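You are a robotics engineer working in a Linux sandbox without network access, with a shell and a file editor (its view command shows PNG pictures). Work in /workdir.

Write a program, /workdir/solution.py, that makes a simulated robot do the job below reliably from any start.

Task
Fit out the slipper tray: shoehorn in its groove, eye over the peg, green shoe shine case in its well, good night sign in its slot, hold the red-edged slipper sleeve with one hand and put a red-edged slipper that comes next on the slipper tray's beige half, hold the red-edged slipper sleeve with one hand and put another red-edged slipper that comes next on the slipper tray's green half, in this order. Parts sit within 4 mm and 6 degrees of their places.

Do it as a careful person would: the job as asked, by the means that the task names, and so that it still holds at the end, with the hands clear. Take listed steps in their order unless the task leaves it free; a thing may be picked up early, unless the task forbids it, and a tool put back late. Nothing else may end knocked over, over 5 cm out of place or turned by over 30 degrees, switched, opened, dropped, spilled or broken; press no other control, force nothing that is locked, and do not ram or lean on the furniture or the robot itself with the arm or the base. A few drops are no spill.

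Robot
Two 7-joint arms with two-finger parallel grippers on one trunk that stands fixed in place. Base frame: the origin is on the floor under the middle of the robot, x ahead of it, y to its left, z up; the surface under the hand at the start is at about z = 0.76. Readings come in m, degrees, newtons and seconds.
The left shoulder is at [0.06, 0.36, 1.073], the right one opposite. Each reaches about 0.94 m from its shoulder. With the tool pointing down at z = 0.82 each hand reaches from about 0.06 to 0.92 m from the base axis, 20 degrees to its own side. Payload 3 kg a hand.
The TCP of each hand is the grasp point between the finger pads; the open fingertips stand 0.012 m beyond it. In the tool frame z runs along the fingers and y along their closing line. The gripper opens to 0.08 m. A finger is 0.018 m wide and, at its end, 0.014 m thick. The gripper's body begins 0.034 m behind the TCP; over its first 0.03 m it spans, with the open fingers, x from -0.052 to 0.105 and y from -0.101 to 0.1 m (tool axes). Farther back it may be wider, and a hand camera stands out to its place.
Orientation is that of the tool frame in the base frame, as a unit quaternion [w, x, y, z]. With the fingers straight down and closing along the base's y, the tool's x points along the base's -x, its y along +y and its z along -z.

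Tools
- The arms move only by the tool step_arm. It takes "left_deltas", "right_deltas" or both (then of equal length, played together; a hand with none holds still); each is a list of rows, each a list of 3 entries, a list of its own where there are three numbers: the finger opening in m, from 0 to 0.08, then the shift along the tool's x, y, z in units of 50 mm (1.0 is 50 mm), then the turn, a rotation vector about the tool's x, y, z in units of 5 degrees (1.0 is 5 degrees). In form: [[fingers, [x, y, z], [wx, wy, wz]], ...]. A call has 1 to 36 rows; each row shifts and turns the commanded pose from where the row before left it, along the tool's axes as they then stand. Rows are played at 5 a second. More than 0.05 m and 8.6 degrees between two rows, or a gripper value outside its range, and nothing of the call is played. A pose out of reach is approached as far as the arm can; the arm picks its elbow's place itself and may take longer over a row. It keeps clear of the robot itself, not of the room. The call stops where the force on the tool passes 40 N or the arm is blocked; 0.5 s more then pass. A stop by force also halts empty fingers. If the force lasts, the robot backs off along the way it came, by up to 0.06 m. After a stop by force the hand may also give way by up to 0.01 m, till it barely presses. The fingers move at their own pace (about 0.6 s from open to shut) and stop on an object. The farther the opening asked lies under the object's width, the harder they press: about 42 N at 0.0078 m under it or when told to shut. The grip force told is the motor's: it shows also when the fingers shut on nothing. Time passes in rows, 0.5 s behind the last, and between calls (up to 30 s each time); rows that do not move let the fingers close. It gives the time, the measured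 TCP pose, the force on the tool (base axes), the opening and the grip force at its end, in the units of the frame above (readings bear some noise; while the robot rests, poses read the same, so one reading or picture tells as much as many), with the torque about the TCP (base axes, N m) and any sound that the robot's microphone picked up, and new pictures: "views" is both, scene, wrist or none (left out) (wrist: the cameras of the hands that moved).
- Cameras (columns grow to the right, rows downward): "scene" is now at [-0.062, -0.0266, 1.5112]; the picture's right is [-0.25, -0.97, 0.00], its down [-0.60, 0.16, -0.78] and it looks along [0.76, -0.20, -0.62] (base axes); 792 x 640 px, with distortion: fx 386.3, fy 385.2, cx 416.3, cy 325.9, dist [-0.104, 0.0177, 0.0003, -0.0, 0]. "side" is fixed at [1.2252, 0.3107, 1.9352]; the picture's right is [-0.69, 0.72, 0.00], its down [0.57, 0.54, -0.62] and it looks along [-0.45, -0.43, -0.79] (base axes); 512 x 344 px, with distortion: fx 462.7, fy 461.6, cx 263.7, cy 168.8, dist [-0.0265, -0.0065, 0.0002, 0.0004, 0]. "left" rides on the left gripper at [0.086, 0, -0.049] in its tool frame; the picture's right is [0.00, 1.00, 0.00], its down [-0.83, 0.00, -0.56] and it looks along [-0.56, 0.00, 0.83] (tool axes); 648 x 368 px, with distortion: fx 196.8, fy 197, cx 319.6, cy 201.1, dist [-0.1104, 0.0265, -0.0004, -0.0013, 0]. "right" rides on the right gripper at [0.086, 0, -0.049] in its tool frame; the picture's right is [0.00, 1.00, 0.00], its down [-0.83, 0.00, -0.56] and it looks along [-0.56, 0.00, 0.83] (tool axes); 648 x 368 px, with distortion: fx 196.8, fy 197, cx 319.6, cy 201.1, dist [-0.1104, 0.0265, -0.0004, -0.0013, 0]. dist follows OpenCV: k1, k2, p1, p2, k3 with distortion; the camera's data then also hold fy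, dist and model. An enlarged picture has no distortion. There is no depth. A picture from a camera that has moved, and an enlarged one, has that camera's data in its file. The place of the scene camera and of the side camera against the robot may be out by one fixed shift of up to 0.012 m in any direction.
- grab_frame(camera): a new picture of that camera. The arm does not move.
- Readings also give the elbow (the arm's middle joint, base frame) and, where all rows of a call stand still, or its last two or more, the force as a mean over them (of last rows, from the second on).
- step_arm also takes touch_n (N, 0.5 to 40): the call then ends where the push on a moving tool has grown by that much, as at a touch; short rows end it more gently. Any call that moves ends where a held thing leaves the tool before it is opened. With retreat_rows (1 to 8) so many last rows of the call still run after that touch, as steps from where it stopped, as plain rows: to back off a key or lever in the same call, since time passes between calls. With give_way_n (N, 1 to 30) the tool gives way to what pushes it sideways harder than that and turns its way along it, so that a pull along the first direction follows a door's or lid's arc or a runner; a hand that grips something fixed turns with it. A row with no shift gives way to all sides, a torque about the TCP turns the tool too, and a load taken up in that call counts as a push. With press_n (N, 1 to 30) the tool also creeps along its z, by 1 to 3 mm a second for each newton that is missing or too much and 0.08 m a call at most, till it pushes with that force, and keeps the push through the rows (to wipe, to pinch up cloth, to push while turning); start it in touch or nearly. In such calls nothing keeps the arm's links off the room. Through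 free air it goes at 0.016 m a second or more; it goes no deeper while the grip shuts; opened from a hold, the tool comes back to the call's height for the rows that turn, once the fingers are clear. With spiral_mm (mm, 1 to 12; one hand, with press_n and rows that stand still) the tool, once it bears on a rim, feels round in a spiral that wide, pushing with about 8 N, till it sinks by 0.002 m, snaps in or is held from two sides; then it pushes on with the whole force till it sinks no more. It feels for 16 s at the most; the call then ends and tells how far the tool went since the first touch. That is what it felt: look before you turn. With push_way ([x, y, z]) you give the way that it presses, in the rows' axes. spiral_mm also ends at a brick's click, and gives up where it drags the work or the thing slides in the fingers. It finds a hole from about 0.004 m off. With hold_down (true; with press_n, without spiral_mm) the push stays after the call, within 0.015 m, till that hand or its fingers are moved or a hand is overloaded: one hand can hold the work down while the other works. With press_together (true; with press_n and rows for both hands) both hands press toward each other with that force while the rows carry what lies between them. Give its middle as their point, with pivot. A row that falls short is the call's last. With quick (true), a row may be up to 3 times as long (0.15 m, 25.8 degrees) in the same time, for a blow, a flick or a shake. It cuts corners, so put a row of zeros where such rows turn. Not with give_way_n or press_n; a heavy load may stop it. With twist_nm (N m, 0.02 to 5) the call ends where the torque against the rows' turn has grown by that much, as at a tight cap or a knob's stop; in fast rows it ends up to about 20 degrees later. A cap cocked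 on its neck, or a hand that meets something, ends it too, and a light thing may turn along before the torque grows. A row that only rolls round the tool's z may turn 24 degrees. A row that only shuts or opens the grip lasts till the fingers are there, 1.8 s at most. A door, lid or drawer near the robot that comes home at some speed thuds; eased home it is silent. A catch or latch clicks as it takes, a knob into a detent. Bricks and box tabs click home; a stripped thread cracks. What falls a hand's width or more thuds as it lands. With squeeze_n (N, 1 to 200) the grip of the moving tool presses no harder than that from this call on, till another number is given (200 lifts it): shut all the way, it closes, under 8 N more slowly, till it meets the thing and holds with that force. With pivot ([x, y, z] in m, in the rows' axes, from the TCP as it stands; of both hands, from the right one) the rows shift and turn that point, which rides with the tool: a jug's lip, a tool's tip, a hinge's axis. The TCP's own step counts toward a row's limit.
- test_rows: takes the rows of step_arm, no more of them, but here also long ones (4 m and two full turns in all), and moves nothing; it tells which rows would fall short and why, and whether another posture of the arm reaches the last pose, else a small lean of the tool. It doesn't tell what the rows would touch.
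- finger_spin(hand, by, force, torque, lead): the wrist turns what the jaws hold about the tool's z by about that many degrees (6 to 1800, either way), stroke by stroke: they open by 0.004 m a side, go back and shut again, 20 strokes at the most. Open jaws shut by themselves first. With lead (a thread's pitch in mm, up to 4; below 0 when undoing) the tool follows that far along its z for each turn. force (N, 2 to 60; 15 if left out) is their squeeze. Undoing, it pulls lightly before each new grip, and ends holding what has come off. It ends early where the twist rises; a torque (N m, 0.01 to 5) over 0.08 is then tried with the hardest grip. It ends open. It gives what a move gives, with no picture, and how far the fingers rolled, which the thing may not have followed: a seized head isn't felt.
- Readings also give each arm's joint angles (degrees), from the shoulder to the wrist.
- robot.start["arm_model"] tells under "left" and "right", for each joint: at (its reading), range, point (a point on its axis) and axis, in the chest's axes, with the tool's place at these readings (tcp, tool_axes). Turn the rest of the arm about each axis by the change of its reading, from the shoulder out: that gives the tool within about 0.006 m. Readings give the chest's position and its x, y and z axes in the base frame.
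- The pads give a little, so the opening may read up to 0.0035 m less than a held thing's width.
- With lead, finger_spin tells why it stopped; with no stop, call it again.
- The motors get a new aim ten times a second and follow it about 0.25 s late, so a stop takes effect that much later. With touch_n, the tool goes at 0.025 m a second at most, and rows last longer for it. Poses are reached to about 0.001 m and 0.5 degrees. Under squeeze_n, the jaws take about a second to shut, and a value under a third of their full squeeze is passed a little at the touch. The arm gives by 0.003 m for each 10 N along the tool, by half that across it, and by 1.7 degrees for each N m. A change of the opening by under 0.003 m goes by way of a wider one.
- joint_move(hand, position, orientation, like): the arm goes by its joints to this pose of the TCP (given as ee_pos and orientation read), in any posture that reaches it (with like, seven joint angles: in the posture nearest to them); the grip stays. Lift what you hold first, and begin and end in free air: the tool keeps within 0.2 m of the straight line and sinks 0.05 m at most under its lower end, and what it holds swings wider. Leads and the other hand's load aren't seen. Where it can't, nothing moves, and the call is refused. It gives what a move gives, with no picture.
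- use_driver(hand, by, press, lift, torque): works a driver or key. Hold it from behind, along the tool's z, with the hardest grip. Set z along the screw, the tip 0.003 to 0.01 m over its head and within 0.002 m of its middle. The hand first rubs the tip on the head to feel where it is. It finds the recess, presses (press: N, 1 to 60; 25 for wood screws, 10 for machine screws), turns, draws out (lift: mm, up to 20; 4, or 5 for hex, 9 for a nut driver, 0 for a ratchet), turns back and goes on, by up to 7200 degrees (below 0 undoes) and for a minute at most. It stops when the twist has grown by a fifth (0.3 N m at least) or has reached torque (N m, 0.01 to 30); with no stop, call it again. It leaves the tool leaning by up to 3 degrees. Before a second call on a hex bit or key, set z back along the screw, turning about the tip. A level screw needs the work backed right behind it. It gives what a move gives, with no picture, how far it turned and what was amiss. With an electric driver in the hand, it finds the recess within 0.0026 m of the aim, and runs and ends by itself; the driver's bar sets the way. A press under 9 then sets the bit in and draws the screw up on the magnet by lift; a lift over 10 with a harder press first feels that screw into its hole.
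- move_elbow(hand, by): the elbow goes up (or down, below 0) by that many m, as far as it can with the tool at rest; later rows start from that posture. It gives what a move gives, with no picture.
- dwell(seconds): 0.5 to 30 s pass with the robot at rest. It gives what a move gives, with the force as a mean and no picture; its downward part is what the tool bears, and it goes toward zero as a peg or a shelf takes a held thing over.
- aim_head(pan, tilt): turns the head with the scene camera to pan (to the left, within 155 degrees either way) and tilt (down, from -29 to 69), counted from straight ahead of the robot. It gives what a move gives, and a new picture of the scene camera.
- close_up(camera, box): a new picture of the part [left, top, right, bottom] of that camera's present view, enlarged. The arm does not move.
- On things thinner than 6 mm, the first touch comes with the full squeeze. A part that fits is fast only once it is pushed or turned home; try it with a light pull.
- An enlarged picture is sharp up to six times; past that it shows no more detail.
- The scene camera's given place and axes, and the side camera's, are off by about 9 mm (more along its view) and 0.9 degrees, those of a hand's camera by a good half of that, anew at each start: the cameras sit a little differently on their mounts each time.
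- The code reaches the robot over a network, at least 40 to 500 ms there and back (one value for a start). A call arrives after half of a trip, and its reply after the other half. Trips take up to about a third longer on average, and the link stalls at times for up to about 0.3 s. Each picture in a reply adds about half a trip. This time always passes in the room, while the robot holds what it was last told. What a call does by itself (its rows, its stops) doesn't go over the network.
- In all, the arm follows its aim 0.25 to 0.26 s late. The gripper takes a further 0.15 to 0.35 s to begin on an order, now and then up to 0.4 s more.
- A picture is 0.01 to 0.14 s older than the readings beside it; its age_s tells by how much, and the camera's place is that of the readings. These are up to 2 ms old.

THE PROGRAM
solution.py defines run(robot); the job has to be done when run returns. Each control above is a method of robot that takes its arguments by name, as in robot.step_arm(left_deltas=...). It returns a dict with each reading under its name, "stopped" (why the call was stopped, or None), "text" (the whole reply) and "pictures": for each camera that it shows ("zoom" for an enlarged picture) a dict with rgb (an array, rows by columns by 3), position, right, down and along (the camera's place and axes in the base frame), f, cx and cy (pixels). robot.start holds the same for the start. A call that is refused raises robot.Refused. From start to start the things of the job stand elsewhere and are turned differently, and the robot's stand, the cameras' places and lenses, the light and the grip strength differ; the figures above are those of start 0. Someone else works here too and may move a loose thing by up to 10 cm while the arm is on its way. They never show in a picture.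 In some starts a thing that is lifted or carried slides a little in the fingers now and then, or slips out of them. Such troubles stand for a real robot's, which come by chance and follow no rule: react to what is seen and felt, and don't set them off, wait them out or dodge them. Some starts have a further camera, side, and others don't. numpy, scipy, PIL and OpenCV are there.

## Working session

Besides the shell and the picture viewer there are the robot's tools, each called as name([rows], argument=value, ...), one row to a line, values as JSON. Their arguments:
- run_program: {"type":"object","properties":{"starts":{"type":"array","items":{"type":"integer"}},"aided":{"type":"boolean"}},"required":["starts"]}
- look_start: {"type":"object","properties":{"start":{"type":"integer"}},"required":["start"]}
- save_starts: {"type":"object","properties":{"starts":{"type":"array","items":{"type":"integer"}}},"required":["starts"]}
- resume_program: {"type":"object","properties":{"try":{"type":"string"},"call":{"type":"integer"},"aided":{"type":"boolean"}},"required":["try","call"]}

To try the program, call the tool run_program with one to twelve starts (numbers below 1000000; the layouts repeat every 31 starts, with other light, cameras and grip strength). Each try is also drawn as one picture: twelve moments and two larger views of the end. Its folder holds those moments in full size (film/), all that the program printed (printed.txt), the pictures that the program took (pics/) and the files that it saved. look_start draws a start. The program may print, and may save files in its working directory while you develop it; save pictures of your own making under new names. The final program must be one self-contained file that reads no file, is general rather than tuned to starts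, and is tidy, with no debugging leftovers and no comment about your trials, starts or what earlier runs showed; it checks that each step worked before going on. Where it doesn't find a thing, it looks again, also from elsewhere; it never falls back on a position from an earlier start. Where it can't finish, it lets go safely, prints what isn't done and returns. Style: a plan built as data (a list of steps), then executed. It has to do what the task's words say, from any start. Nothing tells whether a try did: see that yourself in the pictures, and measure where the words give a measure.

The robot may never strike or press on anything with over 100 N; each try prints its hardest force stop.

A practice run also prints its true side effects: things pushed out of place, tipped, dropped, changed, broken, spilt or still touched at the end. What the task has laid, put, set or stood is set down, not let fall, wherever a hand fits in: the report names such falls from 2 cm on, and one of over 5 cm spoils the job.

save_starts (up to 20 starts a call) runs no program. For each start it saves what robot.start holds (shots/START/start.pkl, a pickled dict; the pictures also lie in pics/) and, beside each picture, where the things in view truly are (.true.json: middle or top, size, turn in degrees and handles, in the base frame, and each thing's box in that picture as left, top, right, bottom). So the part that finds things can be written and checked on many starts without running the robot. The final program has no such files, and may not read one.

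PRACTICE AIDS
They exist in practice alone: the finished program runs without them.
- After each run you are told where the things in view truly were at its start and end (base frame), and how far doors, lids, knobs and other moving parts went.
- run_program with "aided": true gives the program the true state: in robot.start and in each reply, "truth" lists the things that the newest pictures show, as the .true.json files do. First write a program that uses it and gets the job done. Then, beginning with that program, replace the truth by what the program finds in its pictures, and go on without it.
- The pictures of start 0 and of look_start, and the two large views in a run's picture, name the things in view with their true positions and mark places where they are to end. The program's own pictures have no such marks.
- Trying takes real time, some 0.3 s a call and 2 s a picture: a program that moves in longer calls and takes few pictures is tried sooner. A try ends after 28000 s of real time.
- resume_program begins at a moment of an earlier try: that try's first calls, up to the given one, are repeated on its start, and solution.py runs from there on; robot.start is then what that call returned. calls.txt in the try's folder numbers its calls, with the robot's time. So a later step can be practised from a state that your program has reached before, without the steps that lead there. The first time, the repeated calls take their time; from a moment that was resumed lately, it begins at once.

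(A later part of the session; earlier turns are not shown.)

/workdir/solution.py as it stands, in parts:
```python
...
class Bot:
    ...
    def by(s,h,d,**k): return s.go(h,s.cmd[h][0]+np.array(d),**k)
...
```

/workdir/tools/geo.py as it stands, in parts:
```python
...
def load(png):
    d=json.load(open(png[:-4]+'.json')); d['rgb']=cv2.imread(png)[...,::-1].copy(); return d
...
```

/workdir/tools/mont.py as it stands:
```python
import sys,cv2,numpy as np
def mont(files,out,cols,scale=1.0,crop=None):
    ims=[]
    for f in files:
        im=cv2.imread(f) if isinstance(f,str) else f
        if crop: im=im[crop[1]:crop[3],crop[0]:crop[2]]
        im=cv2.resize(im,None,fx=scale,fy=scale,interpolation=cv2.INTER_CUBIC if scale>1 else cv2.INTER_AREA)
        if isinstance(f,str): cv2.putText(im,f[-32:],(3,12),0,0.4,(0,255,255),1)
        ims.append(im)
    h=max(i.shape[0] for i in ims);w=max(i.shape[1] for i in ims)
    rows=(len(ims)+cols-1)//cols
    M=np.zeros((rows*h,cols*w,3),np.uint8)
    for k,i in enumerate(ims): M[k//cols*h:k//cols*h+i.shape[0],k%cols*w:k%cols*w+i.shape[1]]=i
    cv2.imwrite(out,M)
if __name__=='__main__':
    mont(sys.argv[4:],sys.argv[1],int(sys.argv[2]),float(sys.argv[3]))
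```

resume_program(try="017_start14", call=115, aided=true)

```text
start 14: the program ran to its end; ended at 295 s after 68 calls; force stops 4, the hardest at 57 N; side effects: turndown sleeve is still touched; picture: runs/018_start14/film.png
truly, at the start (base frame, m): shoehorn middle [0.488, -0.075, 0.768], turned 0.0 degrees; shoe shine case middle [0.546, -0.014, 0.773], turned 5.0 degrees; good night sign middle [0.614, -0.085, 0.792], turned -103.0 degrees; red-edged slipper middle [0.59, 0.246, 0.773]; red-edged slipper sleeve middle [0.59, 0.224, 0.769]; slipper tray's beige half top [0.89, -0.174, 0.765], turned -90.0 degrees; red-edged slipper middle [0.59, 0.245, 0.764]; slipper tray's green half top [0.759, -0.174, 0.765], turned -90.0 degrees; sign holder middle [0.614, -0.085, 0.767], turned -103.0 degrees; coaster middle [0.76, 0.295, 0.763], turned -90.0 degrees; sponge middle [0.755, 0.13, 0.776]; coaster middle [0.76, 0.42, 0.763], turned -90.0 degrees; slipper sleeve middle [0.774, -0.509, 0.769]; slipper tray middle [0.834, -0.15, 0.775], turned -90.0 degrees; grey-edged slipper middle [0.776, -0.53, 0.776]; grey-edged slipper middle [0.774, -0.53, 0.764]
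truly, at the end (base frame, m): shoehorn middle [0.488, -0.075, 0.768], turned 0.0 degrees; shoe shine case middle [0.546, -0.014, 0.773], turned 5.0 degrees; good night sign middle [0.614, -0.085, 0.792], turned -103.0 degrees; red-edged slipper middle [0.765, -0.158, 0.769]; red-edged slipper sleeve middle [0.784, 0.61, 0.883]; slipper tray's beige half top [0.899, -0.168, 0.765], turned -90.0 degrees; red-edged slipper middle [0.785, 0.614, 0.864]; slipper tray's green half top [0.768, -0.167, 0.765], turned -90.0 degrees; slipper sleeve middle [0.774, -0.509, 0.769]; grey-edged slipper middle [0.776, -0.53, 0.776]; grey-edged slipper middle [0.774, -0.53, 0.764]; slipper tray middle [0.842, -0.144, 0.775], turned -90.0 degrees; sign holder middle [0.614, -0.085, 0.767], turned -103.0 degrees; coaster middle [0.76, 0.42, 0.763], turned -90.0 degrees; slipper sleeve middle [0.95, -0.529, 0.769]; plain slipper middle [0.951, -0.54, 0.775]
```

```bash
cd /workdir && R=$(ls -d runs/* | tail -1); grep -v '^STOP.*as much' $R/log.txt | cut -c1-130;  python3 tools/mont.py view/a.png 3 0.55 $(ls $R/pics/*zoom.png | tail -10 | sed -n '1p;2p;4~2p')
```

```text
   heel [0.566 0.134 0.763] toe [0.586 0.38  0.765] mid [0.577, 0.269, 0.764] top 0.77 roll 0.0
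STOP stopped in row 1 (right hand): the force on the tool passed its limit at 40 N (the readings are from after the stop); the com
touch r t 188.4 [0.5668 0.1333 0.7726] [-94.  -0.  -0.] F [-0.1, 0.1, -0.6] w 0.08 0.0
shut r t 191.5 [0.5668 0.1332 0.7727] [-95.  -0.  -0.] F [-0.5, -0.7, -0.3] w 0.0645 17.0
air r t 202.3 [ 0.6998 -0.2905  1.0203] [-90.  -0.  -0.] F [0.3, 0.3, -1.0] w 0.0636 17.3
   heel [ 0.7   -0.29   1.012] toe [ 0.701 -0.066  0.908] mid [0.701, -0.165, 0.958] top 1.02 roll 0.0
   heel [ 0.758 -0.294  0.894] toe [ 0.76  -0.072  0.788] mid [0.759, -0.17, 0.839] top 0.902 roll 0.0
   heel [ 0.758 -0.298  0.768] toe [ 0.76  -0.052  0.77 ] mid [0.759, -0.163, 0.769] top 0.775 roll 0.0
vamp x 0.155 -90 0.04 6
touch r t 218.2 [ 0.7583 -0.1431  0.7859] [-91.  -0.  -0.] F [-0.4, 0.5, 2.0] w 0.0395 0.0
shut r t 223.3 [ 0.7592 -0.1426  0.7868] [-91.  -0.   0.] F [0.4, -0.4, 6.7] w 0.0 25.4
STOP stopped in row 3 (right hand): the held thing left the tool; the commanded pose is now the measured one
up r t 225.7 [ 0.7577 -0.1435  0.7909] [-91.  -0.  -0.] F [0.1, 0.0, 0.6] w 0.0 25.1
   heel [ 0.752 -0.297  0.768] toe [ 0.758 -0.051  0.77 ] mid [0.755, -0.162, 0.769] top 0.775 roll 0.0
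STOP stopped in row 4 (right hand): the force on the tool passed its limit at 44 N (the readings are from after the stop); the com
   heel [ 0.754 -0.297  0.768] toe [ 0.76  -0.051  0.77 ] mid [0.757, -0.162, 0.769] top 0.775 roll 0.0
vamp x 0.15 -90 0.07 10
touch r t 238.1 [ 0.762  -0.1465  0.7861] [-91.  -1.   0.] F [0.3, 0.9, 0.8] w 0.07 0.2
STOP stopped in row 1 (right hand): the held thing left the tool; the commanded pose is now the measured one
shut r t 241.6 [ 0.7638 -0.1462  0.7872] [-91.  -1.   0.] F [-0.3, 0.5, 2.8] w 0.0 22.8
up r t 244.6 [ 0.7633 -0.1467  0.8361] [-91.  -1.   0.] F [-0.5, -0.1, 0.4] w 0.0 22.6
   heel [ 0.756 -0.296  0.768] toe [ 0.761 -0.05   0.77 ] mid [0.759, -0.161, 0.769] top 0.775 roll 0.0
   heel [ 0.756 -0.296  0.768] toe [ 0.761 -0.05   0.77 ] mid [0.759, -0.161, 0.769] top 0.775 roll 0.0
vamp edge y 0.135 0 0.04 6
touch r t 258.2 [ 0.758  -0.1603  0.787 ] [-1. -0. -0.] F [-0.4, -0.6, 0.9] w 0.0398 0.0
shut r t 261.9 [ 0.7577 -0.159   0.7869] [-1. -0.  0.] F [-0.3, 2.9, 5.2] w 0.0 25.2
up r t 264.9 [ 0.7579 -0.1609  0.8338] [-1. -0.  0.] F [-0.4, 0.4, -1.3] w 0.0 25.1
   heel [ 0.756 -0.31   0.768] toe [ 0.761 -0.064  0.77 ] mid [0.759, -0.175, 0.769] top 0.775 roll 0.0
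   heel [ 0.756 -0.31   0.768] toe [ 0.761 -0.064  0.77 ] mid [0.759, -0.175, 0.769] top 0.775 roll 0.0
vamp y 0.17 0 0.05 10
touch r t 277.0 [ 0.7603 -0.1407  0.7866] [-1. -0.  0.] F [-0.3, 0.9, 0.2] w 0.0498 0.2
shut r t 285.0 [ 0.7614 -0.1414  0.7869] [-1. -0. -0.] F [-0.3, -2.6, 9.3] w 0.0071 4.7
STOP stopped in row 2 (right hand): the held thing left the tool; the commanded pose is now the measured one
up r t 287.5 [ 0.7602 -0.1407  0.7878] [-1. -0. -0.] F [0.3, 0.4, -0.2] w 0.0001 23.0
   heel [ 0.757 -0.302  0.768] toe [ 0.764 -0.056  0.77 ] mid [0.76, -0.167, 0.769] top 0.775 roll 0.0
STOP stopped in row 4 (right hand): the force on the tool passed its limit at 57 N (the readings are from after the stop); the com
```

View /workdir/view/a.png

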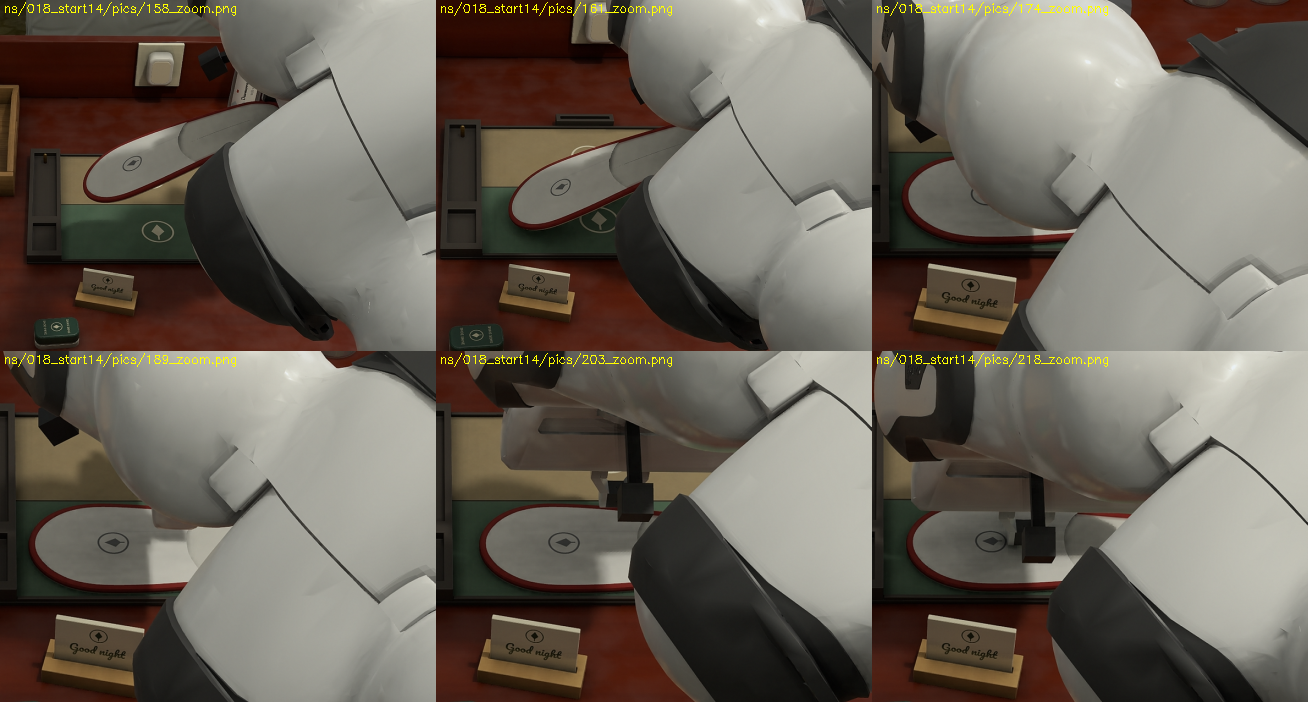

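```bash
cd /workdir
ls -ld --time-style=full-iso runs/01[2-8]* | cut -c30-; grep -n "step_arm" runs/018_start14/calls.txt | sed -n '92,98p'; python3 - <<'EOF'
import pickle
s=pickle.load(open('shots/0/start.pkl','rb')); print(s.keys()); print(s['arm_model']['right']); print({k:(v if k!='rgb' else v.shape) for k,v in s['pictures']['right'].items()})
EOF
python3 tools/mont.py view/a.png 2 1.0 runs/018_start14/pics/203_zoom.png runs/015_start19/pics/050_zoom.png
```

```text
 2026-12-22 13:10:09.423341132 +0000 runs/012_start29
 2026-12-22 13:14:54.359351546 +0000 runs/013_start14
 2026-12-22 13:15:14.959352299 +0000 runs/013_start19
 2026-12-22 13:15:03.047351864 +0000 runs/013_start29
 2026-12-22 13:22:02.867367208 +0000 runs/014_start19
 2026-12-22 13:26:54.051377851 +0000 runs/015_start19
 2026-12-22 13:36:54.555399799 +0000 runs/016_start14
 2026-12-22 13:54:28.779438330 +0000 runs/017_start14
 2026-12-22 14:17:11.191488125 +0000 runs/018_start14
113:113 179.6 s step_arm
114:114 180.7 s step_arm
115:115 182.2 s step_arm
118:118 185.6 s step_arm
119:119 186.5 s step_arm
120:120 188.4 s step_arm
121:121 191.5 s step_arm
dict_keys(['stopped', 'text', 'clock', 'left_ee_pos', 'left_orientation', 'left_wrist_force', 'left_torque', 'left_grip_width', 'left_grip_force', 'left_joint angles', 'left_elbow', 'right_ee_pos', 'right_orientation', 'right_wrist_force', 'right_torque', 'right_grip_width', 'right_grip_force', 'right_joint angles', 'right_elbow', 'chest position', 'chest axes', 'head pan, tilt', 'pictures', 'arm_model'])
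{'at': [2.98, -20.29, 4.64, 143.78, 1.93, 56.47, 6.29], 'range': [[-164.0, 164.0], [-99.0, 99.0], [-164.0, 164.0], [6.0, 174.0], [-164.0, 164.0], [-33.0, 179.0], [-209.0, 119.0]], 'point': [[0.06, -0.36, 0.0], [0.06, -0.36, 0.0], [-0.0494, -0.3657, 0.2964], [0.0273, -0.355, 0.3249], [0.3904, -0.3123, 0.1815], [0.3904, -0.3123, 0.1815], [0.4779, -0.3027, 0.0745]], 'axis': [[0.0, 0.0, 1.0], [-0.052, 0.9986, 0.0], [-0.3463, -0.018, 0.938], [-0.1277, 0.9914, -0.0281], [0.8286, 0.0911, -0.5524], [-0.1093, 0.994, 0.0], [-0.0001, 0.0, -1.0]], 'slides': [False, False, False, False, False, False, False], 'tcp': [0.4779, -0.3027, -0.0255], 'tool_axes': [[-1.0, 0.0002, 0.0001], [0.0002, 1.0, 0.0], [-0.0001, 0.0, -1.0]]}
{'position': array([ 0.3907, -0.3031,  1.0967]), 'right': array([ 2.0e-04,  1.0e+00, -1.2e-03]), 'down': array([8.267e-01, 5.000e-04, 5.628e-01]), 'along': array([ 0.5628, -0.0012, -0.8267]), 'f': 196.8, 'cx': 319.6, 'cy': 201.1, 'fy': 197.0, 'dist': array([-0.1104,  0.0265, -0.0004, -0.0013,  0.    ]), 'model': 'radial', 'age_s': 0.049, 'rgb': (368, 648, 3)}
```

```bash
cd /workdir && mkdir -p src data && cat > src/a_base.py <<'EOF'
"""Fit out the slipper tray: shoehorn, shoe shine case, good night sign and two slippers.

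Poses are 4x4 matrices in the base frame, lengths are in metres and angles in degrees.
The right hand looks and places; the left hand holds the slipper sleeve.
"""
from dataclasses import dataclass
from itertools import product

import cv2
import numpy as np
from numpy.linalg import inv, norm
from scipy.optimize import least_squares
from scipy.spatial.transform import Rotation


class Setback(Exception):
    """A step did not go as planned."""


# ---------------------------------------------------------------- poses

def frame(place=(0, 0, 0), yaw=0.0, tilt=0.0, roll=0.0):
    pose = np.eye(4)
    pose[:3, :3] = Rotation.from_euler("ZYX", [yaw, tilt, roll], degrees=True).as_matrix()
    pose[:3, 3] = place
    return pose


def twist(shift_and_turn):
    """The pose for a shift and a rotation vector in radians."""
    pose = np.eye(4)
    pose[:3, :3] = Rotation.from_rotvec(shift_and_turn[3:]).as_matrix()
    pose[:3, 3] = shift_and_turn[:3]
    return pose


DOWN = np.diag([-1.0, 1.0, -1.0, 1.0])


def tool(place, yaw=0.0, tilt=0.0, roll=0.0):
    """Fingers down. At yaw 0 the camera is on the robot's side; tilt raises the camera's side."""
    return frame(place, yaw, tilt, roll) @ DOWN


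def shifted(pose, x=0.0, y=0.0, z=0.0):
    return frame((x, y, z)) @ pose


def at_height(pose, z):
    return shifted(pose, z=z - pose[2, 3])


def carry(pose, points):
    return np.asarray(points, float) @ pose[:3, :3].T + pose[:3, 3]


def heading(pose):
    return np.degrees(np.arctan2(pose[1, 0], pose[0, 0]))


def turn_of(pose):
    return Rotation.from_matrix(pose[:3, :3]).as_rotvec(degrees=True)


def apart(a, b):
    """Distance and angle between two poses."""
    between = inv(a) @ b
    return norm(between[:3, 3]), norm(turn_of(between))


def tool_angles(pose):
    """Yaw, tilt and roll of a tool pose, with the yaw unwound as the wrist has to take it."""
    yaw, tilt, roll = Rotation.from_matrix((pose @ DOWN)[:3, :3]).as_euler("ZYX", degrees=True)
    return np.array([(yaw + 125) % 360 - 125, tilt, roll])


# ---------------------------------------------------------------- arms

ROW_SHIFT, ROW_TURN, CALL_ROWS = 0.047, 8.2, 36
TIP = 0.0125
WIDE_OPEN = 0.08
FULL_SQUEEZE = 200


class Arm:
    """One arm. Moves are planned from the measured pose, so a steady following error cancels."""

    def __init__(self, robot, side, readings):
        self.robot, self.side, self.readings = robot, side, readings
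        self.opening = WIDE_OPEN
        self.stopped = None

    @property
    def pose(self):
        w, x, y, z = self.readings[self.side + "_orientation"]
        pose = frame(self.readings[self.side + "_ee_pos"])
        pose[:3, :3] = Rotation.from_quat([x, y, z, w]).as_matrix()
        return pose

    @property
    def width(self):
        return self.readings[self.side + "_grip_width"]

    def rows(self, way, pace=ROW_SHIFT):
        """Rows along straight legs through the poses of way, none longer than pace."""
        rows, last = [], self.pose
        for goal in way:
            start = np.r_[last[:3, 3], tool_angles(last)]
            leg = np.r_[goal[:3, 3], tool_angles(goal)] - start
            count = int(max(norm(leg[:3]) / pace, 1.03 * norm(leg[3:]) / ROW_TURN)) + 1
            for k in range(1, count + 1):
                point = start + leg * k / count
                pose = tool(point[:3], *point[3:])
                step = inv(last) @ pose
                rows.append([self.opening, (step[:3, 3] / 0.05).tolist(), (turn_of(step) / 5).tolist()])
                last = pose
        return rows

    def still(self, count):
        return [[self.opening, [0, 0, 0], [0, 0, 0]]] * count

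    def play(self, rows, other=None, other_rows=(), **options):
        """Play rows, with those of the other arm beside them. True if nothing stopped them."""
        count = max(len(rows), len(other_rows))
        tracks = {self: rows, other: list(other_rows)} if other else {self: rows}
        tracks = {arm.side + "_deltas": track + arm.still(count - len(track)) for arm, track in tracks.items()}
        for first in range(0, count, CALL_ROWS):
            reply = self.robot.step_arm(**{k: v[first:first + CALL_ROWS] for k, v in tracks.items()}, **options)
            self.readings.update(reply)
            self.stopped = reply["stopped"]
            if self.stopped:
                break
        return not self.stopped

    def move(self, *way, pace=ROW_SHIFT, rest=0, **options):
        if not self.play(self.rows(way, pace) + self.still(rest), **options):
            raise Setback(f"the {self.side} arm was stopped: {self.stopped}")

    def settle(self, goal, within=0.0002, pace=0.01):
        """Go to goal and trim away what the arm falls short by."""
        for _ in range(4):
            self.move(goal, pace=pace)
            distance, angle = apart(self.pose, goal)
            if distance < within and angle < 0.2:
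                return
        if distance > 0.003 or angle > 2:
            raise Setback(f"the {self.side} arm cannot reach its pose")

    def feel(self, goal, force=3.0, pace=0.002):
        """Creep toward goal. True if the tool met something on the way."""
        return not self.play(self.rows([goal], pace), touch_n=force)

    def grip(self, opening, rows=1, **options):
        self.opening = opening
        self.play(self.still(rows), **options)

    def press(self, force, *way, pace=0.008, rest=0):
        """Follow way while pressing straight down."""
        downward = (-self.pose[2, :3]).tolist()
        return self.play(self.rows(way, pace) + self.still(rest), press_n=force, push_way=downward)


# ---------------------------------------------------------------- the hand camera

CAMERA_IN_TOOL = tool((0, 0, 0))
CAMERA_IN_TOOL[:3] = np.array([[0, -0.8268, -0.5625, 0.086], [1, 0, 0, 0], [0, -0.5625, 0.8268, -0.049]])
PLUMB = 34.2


def looking(point, distance, yaw=0.0, tilt=PLUMB):
    """The tool pose from which the hand camera faces point; at the tilt PLUMB it looks straight down."""
    turned = tool((0, 0, 0), yaw, tilt)
    return shifted(turned, *(np.asarray(point) - carry(turned @ CAMERA_IN_TOOL, (0, 0, distance))))
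EOF
cat > src/dev_head.py <<'EOF'


# ================================================================ DEV
import pickle as _pickle
_LOG=open('log.txt','w')
def log(*a): print(*a,file=_LOG,flush=True)
def show(arm,tag=''):
    p=arm.pose; r=arm.readings
    log('%-8s'%tag,arm.side[0],'t',r['clock'],np.round(p[:3,3],4),np.round(tool_angles(p),1),'F',r[arm.side+'_wrist_force'],'w',arm.width,r[arm.side+'_grip_force'],'q',np.round(r[arm.side+'_joint angles']).astype(int).tolist(),'ez',r[arm.side+'_elbow'][2])
EOF
cat > src/exp_data.py <<'EOF'
def run(robot):
    rd=dict(robot.start); L=Arm(robot,'left',rd); R=Arm(robot,'right',rd); T={}; shots=[]
    def snap(tag,zooms=()):
        r=robot.grab_frame(camera='right'); pic=r['pictures']['right']; shots.append((tag,'full',pic,R.pose,r['truth']))
        for t in r['truth']: T[t['name']]=t
        for P,rad in zooms:
            v=np.array(P)-pic['position']; z=v@pic['along']; u=pic['cx']+pic['f']*(v@pic['right'])/z; w=pic['cy']+pic['f']*(v@pic['down'])/z
            hh=max(31,pic['f']*rad/z); hw=hh*648/368; u=np.clip(u,hw,648-hw); w=np.clip(w,hh,368-hh)
            shots.append((tag,'zoom',robot.close_up(camera='right',box=[int(u-hw),int(w-hh),int(u+hw),int(w+hh)])['pictures']['zoom'],R.pose,None))
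        show(R,tag)
    def go(*way,**k):
        R.play(R.rows(way)+R.still(1),**k)
        if R.stopped: log('STOP',R.stopped)
        d,a=apart(R.pose,way[-1])
        if d>0.004: log('SHORT',round(d,4),round(a,1))
    R.play(R.rows([looking((0.68,-0.2,0.76),0.42)])+R.still(1),L,L.rows([tool((0.5,0.47,1.08))])); snap('survey')
    g=np.array(T["slipper tray's green half"]['top']); o=g+[0.066,0,0]
    for yaw,tilt,d in ((0,0,0.24),(90,10,0.25),(180,34,0.2),(130,45,0.22),(20,34,0.2)):
        go(looking(o-[0.015,0,0],d,yaw,tilt)); snap('cal')
    c=o+[-0.035,0.033,0]; R.opening=0.
    go(tool(c+[0,0,0.06]),tool(c+[0,0,0.0125+0.006])); R.feel(tool(c+[0,0,0.0125-0.004])); show(R,'touch')
    R.press(5,rest=3); show(R,'press'); R.press(5,shifted(R.pose,x=-0.044)); show(R,'drawn')
    R.opening=0.08; R.play(R.rows([shifted(R.pose,z=0.02)])); go(shifted(R.pose,z=0.06),looking((0.66,o[1]+0.03,0.76),0.36)); snap('survey')
    log([ (n,T[n].get('centre',T[n].get('top')),T[n].get('yaw')) for n in ("slipper tray's green half","slipper tray's beige half",'sign holder','shoe shine case')])
    o=np.array(T["slipper tray's green half"]['top'])+[0.066,0,-0.005]
    go(looking((0.59,o[1]+0.36,0.76),0.26,45)); snap('sleeve')
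    for n,rad in (('shoehorn',0.05),('shoe shine case',0.04),('good night sign',0.045)):
        P=np.array(T[n]['centre']); go(looking(P,0.21,45)); snap(n,[(P,rad)])
    go(looking(o,0.2,180,30)); snap('tray')
    go(tool(o+[-0.093,0.178,0.06],180,20)); snap('well',[(o+[-0.093,0.178,0.02],0.035)])
    go(tool(o+[0.05,0.178,0.06],180,25)); snap('peg',[(o+[0.085,0.178,0.02],0.035)])
    go(tool(o+[0.05,0.178,0.032],180,25)); show(R,'peglow')
    go(tool(o+[0.05,0.178,0.10],180,25),tool(o+[0.144,0,0.09],180,35)); snap('slot',[(o+[0.144,0,0.017],0.03)])
    go(tool(o+[0.144,0,0.048],180,35)); show(R,'slotlow')
    goal=tool(o+[0.144,0,0.062],180,35)
    for k in range(4):
        R.move(goal,pace=0.01); log('settle',np.round((R.pose-goal)[:3,3]*1e3,2),np.round(turn_of(R.pose@inv(goal)),2))
    go(tool(o+[0.0,0,0.15],180,25))
    _pickle.dump([(a,b,{**{k:v for k,v in p.items() if k!='rgb'},'jpg':cv2.imencode('.png',p['rgb'])[1]},q,t) for a,b,p,q,t in shots],open('shots.pkl','wb'))
EOF
cat src/a_base.py src/dev_head.py src/exp_data.py > solution.py && python3 -c "
import sys; sys.path.insert(0,'.'); import solution as s, numpy as np
T=s.looking((0.7,0,0.76),0.3); print(T.round(3)); print((T@s.CAMERA_IN_TOOL).round(3)); print(s.tool_angles(s.tool((0,0,0),200,25,5)))"
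```

```text
[[-0.827  0.    -0.562  0.743]
 [ 0.     1.     0.     0.   ]
 [ 0.562  0.    -0.827  0.971]
 [ 0.     0.     0.     1.   ]]
[[ 0.00e+00  1.00e+00  1.00e-03  7.00e-01]
 [ 1.00e+00  0.00e+00  0.00e+00  0.00e+00]
 [ 0.00e+00  1.00e-03 -1.00e+00  1.06e+00]
 [ 0.00e+00  0.00e+00  0.00e+00  1.00e+00]]
[200.  25.   5.]
```

run_program(starts=[6,7,9,10,11,16,21,25,26,30], aided=true)

```text
start 6: the program ran to its end; ended at 67 s after 49 calls; force stops 0; side effects: none; picture: runs/019_start6/film.png
truly, at the start (base frame, m): shoehorn middle [0.528, -0.052, 0.768], turned -12.0 degrees; shoe shine case middle [0.626, -0.118, 0.773], turned -101.0 degrees; good night sign middle [0.655, -0.009, 0.792], turned -90.0 degrees; red-edged slipper middle [0.59, 0.246, 0.773]; red-edged slipper sleeve middle [0.59, 0.224, 0.769]; slipper tray's beige half top [0.89, -0.174, 0.765], turned -90.0 degrees; red-edged slipper middle [0.59, 0.245, 0.764]; slipper tray's green half top [0.759, -0.174, 0.765], turned -90.0 degrees; sign holder middle [0.655, -0.009, 0.767], turned -90.0 degrees; coaster middle [0.76, 0.295, 0.763], turned -90.0 degrees; sponge middle [0.755, 0.13, 0.776]; slipper tray middle [0.834, -0.15, 0.775], turned -90.0 degrees; coaster middle [0.76, 0.42, 0.763], turned -90.0 degrees
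truly, at the end (base frame, m): shoehorn middle [0.528, -0.052, 0.768], turned -12.0 degrees; shoe shine case middle [0.626, -0.118, 0.773], turned -101.0 degrees; good night sign middle [0.649, -0.009, 0.792], turned -92.0 degrees; red-edged slipper middle [0.59, 0.246, 0.773]; red-edged slipper sleeve middle [0.59, 0.224, 0.769]; slipper tray's beige half top [0.864, -0.177, 0.765], turned -91.0 degrees; red-edged slipper middle [0.59, 0.245, 0.764]; slipper tray's green half top [0.733, -0.173, 0.765], turned -91.0 degrees; slipper tray middle [0.808, -0.151, 0.775], turned -91.0 degrees; sign holder middle [0.649, -0.009, 0.767], turned -91.0 degrees; sponge middle [0.755, 0.13, 0.776]; night light middle [1.135, -0.21, 0.835], turned -90.0 degrees; lid middle [1.1, -0.37, 0.931], turned -110.0 degrees; water bottle middle [1.1, -0.37, 0.847], turned -110.0 degrees; slipper sleeve middle [0.774, -0.509, 0.769]; grey-edged slipper middle [0.776, -0.53, 0.776]

start 7: the program ran to its end; ended at 60 s after 49 calls; force stops 0; side effects: none; picture: runs/019_start7/film.png
truly, at the start (base frame, m): shoehorn middle [0.522, -0.074, 0.768], turned -7.0 degrees; shoe shine case middle [0.625, -0.093, 0.773], turned 157.0 degrees; good night sign middle [0.635, 0.021, 0.792], turned -87.0 degrees; red-edged slipper middle [0.59, 0.246, 0.773]; red-edged slipper sleeve middle [0.59, 0.224, 0.769]; slipper tray's beige half top [0.89, -0.174, 0.765], turned -90.0 degrees; red-edged slipper middle [0.59, 0.245, 0.764]; slipper tray's green half top [0.759, -0.174, 0.765], turned -90.0 degrees; slipper tray middle [0.834, -0.15, 0.775], turned -90.0 degrees; slipper sleeve middle [0.774, -0.509, 0.769]; sign holder middle [0.635, 0.021, 0.767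], turned -87.0 degrees; grey-edged slipper middle [0.776, -0.53, 0.776]; sponge middle [0.755, 0.13, 0.776]; grey-edged slipper middle [0.774, -0.531, 0.764]; coaster middle [0.76, 0.295, 0.763], turned -90.0 degrees; coaster middle [0.76, 0.42, 0.763], turned -90.0 degrees
truly, at the end (base frame, m): shoehorn middle [0.522, -0.074, 0.768], turned -7.0 degrees; shoe shine case middle [0.625, -0.093, 0.773], turned 157.0 degrees; good night sign middle [0.635, 0.021, 0.792], turned -87.0 degrees; red-edged slipper middle [0.59, 0.246, 0.773]; red-edged slipper sleeve middle [0.59, 0.224, 0.769]; slipper tray's beige half top [0.878, -0.177, 0.765], turned -91.0 degrees; red-edged slipper middle [0.59, 0.245, 0.764]; slipper tray's green half top [0.747, -0.175, 0.765], turned -91.0 degrees; slipper tray middle [0.822, -0.152, 0.775], turned -91.0 degrees; sign holder middle [0.635, 0.021, 0.767], turned -87.0 degrees; sponge middle [0.755, 0.13, 0.776]; lid middle [1.1, -0.37, 0.931], turned -110.0 degrees; water bottle middle [1.1, -0.37, 0.847], turned -110.0 degrees; slipper sleeve middle [0.774, -0.509, 0.769]; grey-edged slipper middle [0.776, -0.53, 0.776]; grey-edged slipper middle [0.774, -0.531, 0.764]

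start 9: the program ran to its end; ended at 77 s after 49 calls; force stops 0; side effects: none; picture: runs/019_start9/film.png
truly, at the start (base frame, m): shoehorn middle [0.51, -0.294, 0.768], turned 33.0 degrees; shoe shine case middle [0.618, -0.265, 0.773], turned 64.0 degrees; good night sign middle [0.617, -0.157, 0.792], turned -64.0 degrees; red-edged slipper middle [0.59, 0.095, 0.764]; red-edged slipper sleeve middle [0.59, 0.074, 0.769]; slipper tray's beige half top [0.89, -0.324, 0.765], turned -90.0 degrees; red-edged slipper middle [0.59, 0.096, 0.773]; slipper tray's green half top [0.759, -0.324, 0.765], turned -90.0 degrees; sign holder middle [0.617, -0.157, 0.767], turned -64.0 degrees; coaster middle [0.76, 0.145, 0.763], turned -90.0 degrees; sponge middle [0.755, -0.02, 0.776]; coaster middle [0.76, 0.27, 0.763], turned -90.0 degrees; slipper tray middle [0.834, -0.3, 0.775], turned -90.0 degrees; slipper sleeve middle [0.774, -0.659, 0.769]; grey-edged slipper middle [0.776, -0.68, 0.776]
truly, at the end (base frame, m): shoehorn middle [0.51, -0.294, 0.768], turned 33.0 degrees; shoe shine case middle [0.614, -0.265, 0.773], turned 65.0 degrees; good night sign middle [0.616, -0.157, 0.792], turned -65.0 degrees; red-edged slipper middle [0.59, 0.095, 0.764]; red-edged slipper sleeve middle [0.59, 0.074, 0.769]; slipper tray's beige half top [0.848, -0.326, 0.765], turned -91.0 degrees; red-edged slipper middle [0.59, 0.096, 0.773]; slipper tray's green half top [0.717, -0.324, 0.765], turned -91.0 degrees; slipper tray middle [0.792, -0.301, 0.775], turned -91.0 degrees; sign holder middle [0.616, -0.157, 0.767], turned -65.0 degrees; sponge middle [0.755, -0.02, 0.776]; night light middle [1.135, -0.36, 0.835], turned -90.0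 degrees; slipper sleeve middle [0.774, -0.659, 0.769]; lid middle [1.1, -0.52, 0.931], turned -110.0 degrees; water bottle middle [1.1, -0.52, 0.847], turned -110.0 degrees; grey-edged slipper middle [0.776, -0.68, 0.776]

start 10: the program ran to its end; ended at 55 s after 49 calls; force stops 0; side effects: none; picture: runs/019_start10/film.png
truly, at the start (base frame, m): shoehorn middle [0.479, -0.107, 0.768], turned 0.0 degrees; shoe shine case middle [0.568, -0.212, 0.773], turned 145.0 degrees; good night sign middle [0.595, -0.111, 0.792], turned -66.0 degrees; red-edged slipper middle [0.59, 0.145, 0.764]; red-edged slipper sleeve middle [0.59, 0.124, 0.769]; slipper tray's beige half top [0.89, -0.274, 0.765], turned -90.0 degrees; red-edged slipper middle [0.59, 0.146, 0.773]; slipper tray's green half top [0.759, -0.274, 0.765], turned -90.0 degrees; sign holder middle [0.595, -0.111, 0.767], turned -66.0 degrees; sponge middle [0.755, 0.03, 0.776]; coaster middle [0.76, 0.195, 0.763], turned -90.0 degrees; slipper tray middle [0.834, -0.25, 0.775], turned -90.0 degrees; coaster middle [0.76, 0.32, 0.763], turned -90.0 degrees
truly, at the end (base frame, m): shoehorn middle [0.479, -0.107, 0.768], turned 0.0 degrees; shoe shine case middle [0.568, -0.212, 0.773], turned 145.0 degrees; good night sign middle [0.595, -0.111, 0.792], turned -66.0 degrees; red-edged slipper middle [0.59, 0.145, 0.764]; red-edged slipper sleeve middle [0.59, 0.124, 0.769]; slipper tray's beige half top [0.89, -0.274, 0.765], turned -90.0 degrees; red-edged slipper middle [0.59, 0.146, 0.773]; slipper tray's green half top [0.759, -0.274, 0.765], turned -90.0 degrees; slipper tray middle [0.834, -0.25, 0.775], turned -90.0 degrees; sign holder middle [0.595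, -0.111, 0.767], turned -66.0 degrees; lid middle [1.1, -0.47, 0.931], turned -110.0 degrees; sponge middle [0.755, 0.03, 0.776]; water bottle middle [1.1, -0.47, 0.847], turned -110.0 degrees; slipper sleeve middle [0.774, -0.609, 0.769]; lid middle [1.105, -0.54, 0.931], turned -95.0 degrees; grey-edged slipper middle [0.776, -0.63, 0.776]

start 11: the program ran to its end; ended at 81 s after 49 calls; force stops 0; side effects: none; picture: runs/019_start11/film.png
truly, at the start (base frame, m): shoehorn middle [0.58, -0.35, 0.768], turned -81.0 degrees; shoe shine case middle [0.515, -0.257, 0.773], turned 81.0 degrees; good night sign middle [0.617, -0.168, 0.792], turned -62.0 degrees; red-edged slipper middle [0.59, 0.095, 0.764]; red-edged slipper sleeve middle [0.59, 0.074, 0.769]; slipper tray's beige half top [0.89, -0.324, 0.765], turned -90.0 degrees; red-edged slipper middle [0.59, 0.096, 0.773]; slipper tray's green half top [0.759, -0.324, 0.765], turned -90.0 degrees; sign holder middle [0.617, -0.168, 0.767], turned -62.0 degrees; sponge middle [0.755, -0.02, 0.776]
truly, at the end (base frame, m): shoehorn middle [0.57, -0.35, 0.768], turned -81.0 degrees; shoe shine case middle [0.515, -0.257, 0.773], turned 81.0 degrees; good night sign middle [0.615, -0.167, 0.792], turned -64.0 degrees; red-edged slipper middle [0.59, 0.095, 0.764]; red-edged slipper sleeve middle [0.59, 0.074, 0.769]; slipper tray's beige half top [0.848, -0.326, 0.765], turned -91.0 degrees; red-edged slipper middle [0.59, 0.096, 0.773]; slipper tray's green half top [0.717, -0.324, 0.765], turned -91.0 degrees; slipper tray middle [0.792, -0.301, 0.775], turned -91.0 degrees; sign holder middle [0.615, -0.168, 0.767], turned -64.0 degrees; sponge middle [0.755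, -0.02, 0.776]; night light middle [1.135, -0.36, 0.835], turned -90.0 degrees; slipper sleeve middle [0.774, -0.659, 0.769]; grey-edged slipper middle [0.776, -0.68, 0.776]; grey-edged slipper middle [0.774, -0.68, 0.764]; slipper sleeve middle [0.95, -0.679, 0.769]

start 16: the program ran to its end; ended at 67 s after 49 calls; force stops 0; side effects: none; picture: runs/019_start16/film.png
truly, at the start (base frame, m): shoehorn middle [0.525, -0.149, 0.768], turned -58.0 degrees; shoe shine case middle [0.64, -0.145, 0.773], turned -4.0 degrees; good night sign middle [0.647, 0.009, 0.792], turned -103.0 degrees; red-edged slipper middle [0.59, 0.245, 0.764]; red-edged slipper sleeve middle [0.59, 0.224, 0.769]; slipper tray's beige half top [0.89, -0.174, 0.765], turned -90.0 degrees; red-edged slipper middle [0.59, 0.246, 0.773]; slipper tray's green half top [0.759, -0.174, 0.765], turned -90.0 degrees; sign holder middle [0.647, 0.009, 0.767], turned -103.0 degrees; sponge middle [0.755, 0.13, 0.776]; coaster middle [0.76, 0.295, 0.763], turned -90.0 degrees; slipper tray middle [0.834, -0.15, 0.775], turned -90.0 degrees; coaster middle [0.76, 0.42, 0.763], turned -90.0 degrees
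truly, at the end (base frame, m): shoehorn middle [0.525, -0.149, 0.768], turned -58.0 degrees; shoe shine case middle [0.64, -0.145, 0.773], turned -4.0 degrees; good night sign middle [0.647, 0.009, 0.792], turned -103.0 degrees; red-edged slipper middle [0.59, 0.245, 0.764]; red-edged slipper sleeve middle [0.59, 0.224, 0.769]; slipper tray's beige half top [0.869, -0.175, 0.765], turned -90.0 degrees; red-edged slipper middle [0.59, 0.246, 0.773]; slipper tray's green half top [0.738, -0.174, 0.765], turned -90.0 degrees; slipper tray middle [0.813, -0.15, 0.775], turned -90.0 degrees; sign holder middle [0.647, 0.009, 0.767], turned -103.0 degrees; sponge middle [0.755, 0.13, 0.776]; night light middle [1.135, -0.21, 0.835], turned -90.0 degrees; water bottle middle [1.1, -0.37, 0.847], turned -110.0 degrees; slipper sleeve middle [0.774, -0.509, 0.769]; grey-edged slipper middle [0.776, -0.53, 0.776]; grey-edged slipper middle [0.774, -0.531, 0.764]

start 21: the program ran to its end; ended at 68 s after 49 calls; force stops 0; side effects: none; picture: runs/019_start21/film.png
truly, at the start (base frame, m): shoehorn middle [0.501, -0.11, 0.768], turned 145.0 degrees; shoe shine case middle [0.634, -0.23, 0.773], turned 163.0 degrees; good night sign middle [0.628, -0.13, 0.792], turned -75.0 degrees; red-edged slipper middle [0.59, 0.146, 0.773]; red-edged slipper sleeve middle [0.59, 0.124, 0.769]; slipper tray's beige half top [0.89, -0.274, 0.765], turned -90.0 degrees; red-edged slipper middle [0.59, 0.145, 0.764]; slipper tray's green half top [0.759, -0.274, 0.765], turned -90.0 degrees; sign holder middle [0.628, -0.13, 0.767], turned -75.0 degrees; coaster middle [0.76, 0.195, 0.763], turned -90.0 degrees; sponge middle [0.755, 0.03, 0.776];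 slipper tray middle [0.834, -0.25, 0.775], turned -90.0 degrees; coaster middle [0.76, 0.32, 0.763], turned -90.0 degrees; slipper sleeve middle [0.774, -0.609, 0.769]
truly, at the end (base frame, m): shoehorn middle [0.501, -0.11, 0.768], turned 145.0 degrees; shoe shine case middle [0.627, -0.231, 0.773], turned 171.0 degrees; good night sign middle [0.624, -0.129, 0.792], turned -80.0 degrees; red-edged slipper middle [0.59, 0.146, 0.773]; red-edged slipper sleeve middle [0.59, 0.124, 0.769]; slipper tray's beige half top [0.848, -0.276, 0.765], turned -91.0 degrees; red-edged slipper middle [0.59, 0.145, 0.764]; slipper tray's green half top [0.717, -0.274, 0.765], turned -91.0 degrees; slipper tray middle [0.792, -0.251, 0.775], turned -91.0 degrees; sign holder middle [0.624, -0.13, 0.767], turned -80.0 degrees; sponge middle [0.755, 0.03, 0.776]; night light middle [1.135, -0.31, 0.835], turned -90.0 degrees; slipper sleeve middle [0.774, -0.609, 0.769]; lid middle [1.1, -0.47, 0.931], turned -110.0 degrees; water bottle middle [1.1, -0.47, 0.847], turned -110.0 degrees; grey-edged slipper middle [0.776, -0.63, 0.776]

start 25: the program ran to its end; ended at 75 s after 49 calls; force stops 0; side effects: none; picture: runs/019_start25/film.png
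truly, at the start (base frame, m): shoehorn middle [0.526, -0.197, 0.768], turned -106.0 degrees; shoe shine case middle [0.604, -0.296, 0.773], turned -156.0 degrees; good night sign middle [0.651, -0.169, 0.792], turned -93.0 degrees; red-edged slipper middle [0.59, 0.095, 0.764]; red-edged slipper sleeve middle [0.59, 0.074, 0.769]; slipper tray's beige half top [0.89, -0.324, 0.765], turned -90.0 degrees; red-edged slipper middle [0.59, 0.096, 0.773]; slipper tray's green half top [0.759, -0.324, 0.765], turned -90.0 degrees; coaster middle [0.76, 0.145, 0.763], turned -90.0 degrees; sponge middle [0.755, -0.02, 0.776]; coaster middle [0.76, 0.27, 0.763], turned -90.0 degrees; sign holder middle [0.651, -0.169, 0.767], turned -93.0 degrees
truly, at the end (base frame, m): shoehorn middle [0.526, -0.197, 0.768], turned -106.0 degrees; shoe shine case middle [0.604, -0.296, 0.773], turned -156.0 degrees; good night sign middle [0.632, -0.169, 0.792], turned -91.0 degrees; red-edged slipper middle [0.59, 0.095, 0.764]; red-edged slipper sleeve middle [0.59, 0.074, 0.769]; slipper tray's beige half top [0.848, -0.326, 0.765], turned -91.0 degrees; red-edged slipper middle [0.59, 0.096, 0.773]; slipper tray's green half top [0.717, -0.324, 0.765], turned -91.0 degrees; slipper tray middle [0.792, -0.301, 0.775], turned -91.0 degrees; sign holder middle [0.632, -0.169, 0.767], turned -91.0 degrees; sponge middle [0.755, -0.02, 0.776]; night light middle [1.135, -0.36, 0.835], turned -90.0 degrees; slipper sleeve middle [0.774, -0.659, 0.769]; lid middle [1.1, -0.52, 0.931], turned -110.0 degrees; water bottle middle [1.1, -0.52, 0.847], turned -110.0 degrees; grey-edged slipper middle [0.776, -0.68, 0.776]

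start 26: the program ran to its end; ended at 73 s after 49 calls; force stops 0; side effects: none; picture: runs/019_start26/film.png
truly, at the start (base frame, m): shoehorn middle [0.491, -0.076, 0.768], turned -16.0 degrees; shoe shine case middle [0.61, -0.191, 0.773], turned -141.0 degrees; good night sign middle [0.633, -0.054, 0.792], turned -85.0 degrees; red-edged slipper middle [0.59, 0.196, 0.773]; red-edged slipper sleeve middle [0.59, 0.174, 0.769]; slipper tray's beige half top [0.89, -0.224, 0.765], turned -90.0 degrees; red-edged slipper middle [0.59, 0.195, 0.764]; slipper tray's green half top [0.759, -0.224, 0.765], turned -90.0 degrees; sign holder middle [0.633, -0.054, 0.767], turned -85.0 degrees; sponge middle [0.755, 0.08, 0.776]; coaster middle [0.76, 0.245, 0.763], turned -90.0 degrees; slipper tray middle [0.834, -0.2, 0.775], turned -90.0 degrees; coaster middle [0.76, 0.37, 0.763], turned -90.0 degrees
truly, at the end (base frame, m): shoehorn middle [0.491, -0.076, 0.768], turned -16.0 degrees; shoe shine case middle [0.61, -0.191, 0.773], turned -141.0 degrees; good night sign middle [0.633, -0.054, 0.792], turned -85.0 degrees; red-edged slipper middle [0.59, 0.196, 0.773]; red-edged slipper sleeve middle [0.59, 0.174, 0.769]; slipper tray's beige half top [0.857, -0.227, 0.765], turned -91.0 degrees; red-edged slipper middle [0.59, 0.195, 0.764]; slipper tray's green half top [0.726, -0.224, 0.765], turned -91.0 degrees; slipper tray middle [0.801, -0.201, 0.775], turned -91.0 degrees; sign holder middle [0.633, -0.054, 0.767], turned -85.0 degrees; sponge middle [0.755, 0.08, 0.776]; night light middle [1.135, -0.26, 0.835], turned -90.0 degrees; lid middle [1.1, -0.42, 0.931], turned -110.0 degrees; slipper sleeve middle [0.774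, -0.559, 0.769]; water bottle middle [1.1, -0.42, 0.847], turned -110.0 degrees; grey-edged slipper middle [0.776, -0.58, 0.776]

start 30: the program ran to its end; ended at 64 s after 49 calls; force stops 0; side effects: none; picture: runs/019_start30/film.png
truly, at the start (base frame, m): shoehorn middle [0.52, -0.052, 0.768], turned 132.0 degrees; shoe shine case middle [0.563, -0.216, 0.773], turned -17.0 degrees; good night sign middle [0.636, -0.086, 0.792], turned -91.0 degrees; red-edged slipper middle [0.59, 0.196, 0.773]; red-edged slipper sleeve middle [0.59, 0.174, 0.769]; slipper tray's beige half top [0.89, -0.224, 0.765], turned -90.0 degrees; red-edged slipper middle [0.59, 0.195, 0.764]; slipper tray's green half top [0.759, -0.224, 0.765], turned -90.0 degrees; sponge middle [0.755, 0.08, 0.776]; coaster middle [0.76, 0.245, 0.763], turned -90.0 degrees; slipper sleeve middle [0.774, -0.559, 0.769]; sign holder middle [0.636, -0.086, 0.767], turned -91.0 degrees; grey-edged slipper middle [0.776, -0.58, 0.776]; grey-edged slipper middle [0.774, -0.581, 0.764]; slipper tray middle [0.834, -0.2, 0.775], turned -90.0 degrees; coaster middle [0.76, 0.37, 0.763], turned -90.0 degrees
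truly, at the end (base frame, m): shoehorn middle [0.52, -0.052, 0.768], turned 132.0 degrees; shoe shine case middle [0.563, -0.216, 0.773], turned -17.0 degrees; good night sign middle [0.636, -0.086, 0.792], turned -91.0 degrees; red-edged slipper middle [0.59, 0.196, 0.773]; red-edged slipper sleeve middle [0.59, 0.174, 0.769]; slipper tray's beige half top [0.851, -0.227, 0.765], turned -91.0 degrees; red-edged slipper middle [0.59, 0.195, 0.764]; slipper tray's green half top [0.72, -0.224, 0.765], turned -91.0 degrees; slipper tray middle [0.795, -0.202, 0.775], turned -91.0 degrees; sign holder middle [0.636, -0.086, 0.767], turned -91.0 degrees; sponge middle [0.755, 0.08, 0.776]; night light middle [1.135, -0.26, 0.835], turned -90.0 degrees; slipper sleeve middle [0.774, -0.559, 0.769]; water bottle middle [1.1, -0.42, 0.847], turned -110.0 degrees; grey-edged slipper middle [0.776, -0.58, 0.776]; grey-edged slipper middle [0.774, -0.581, 0.764]
```

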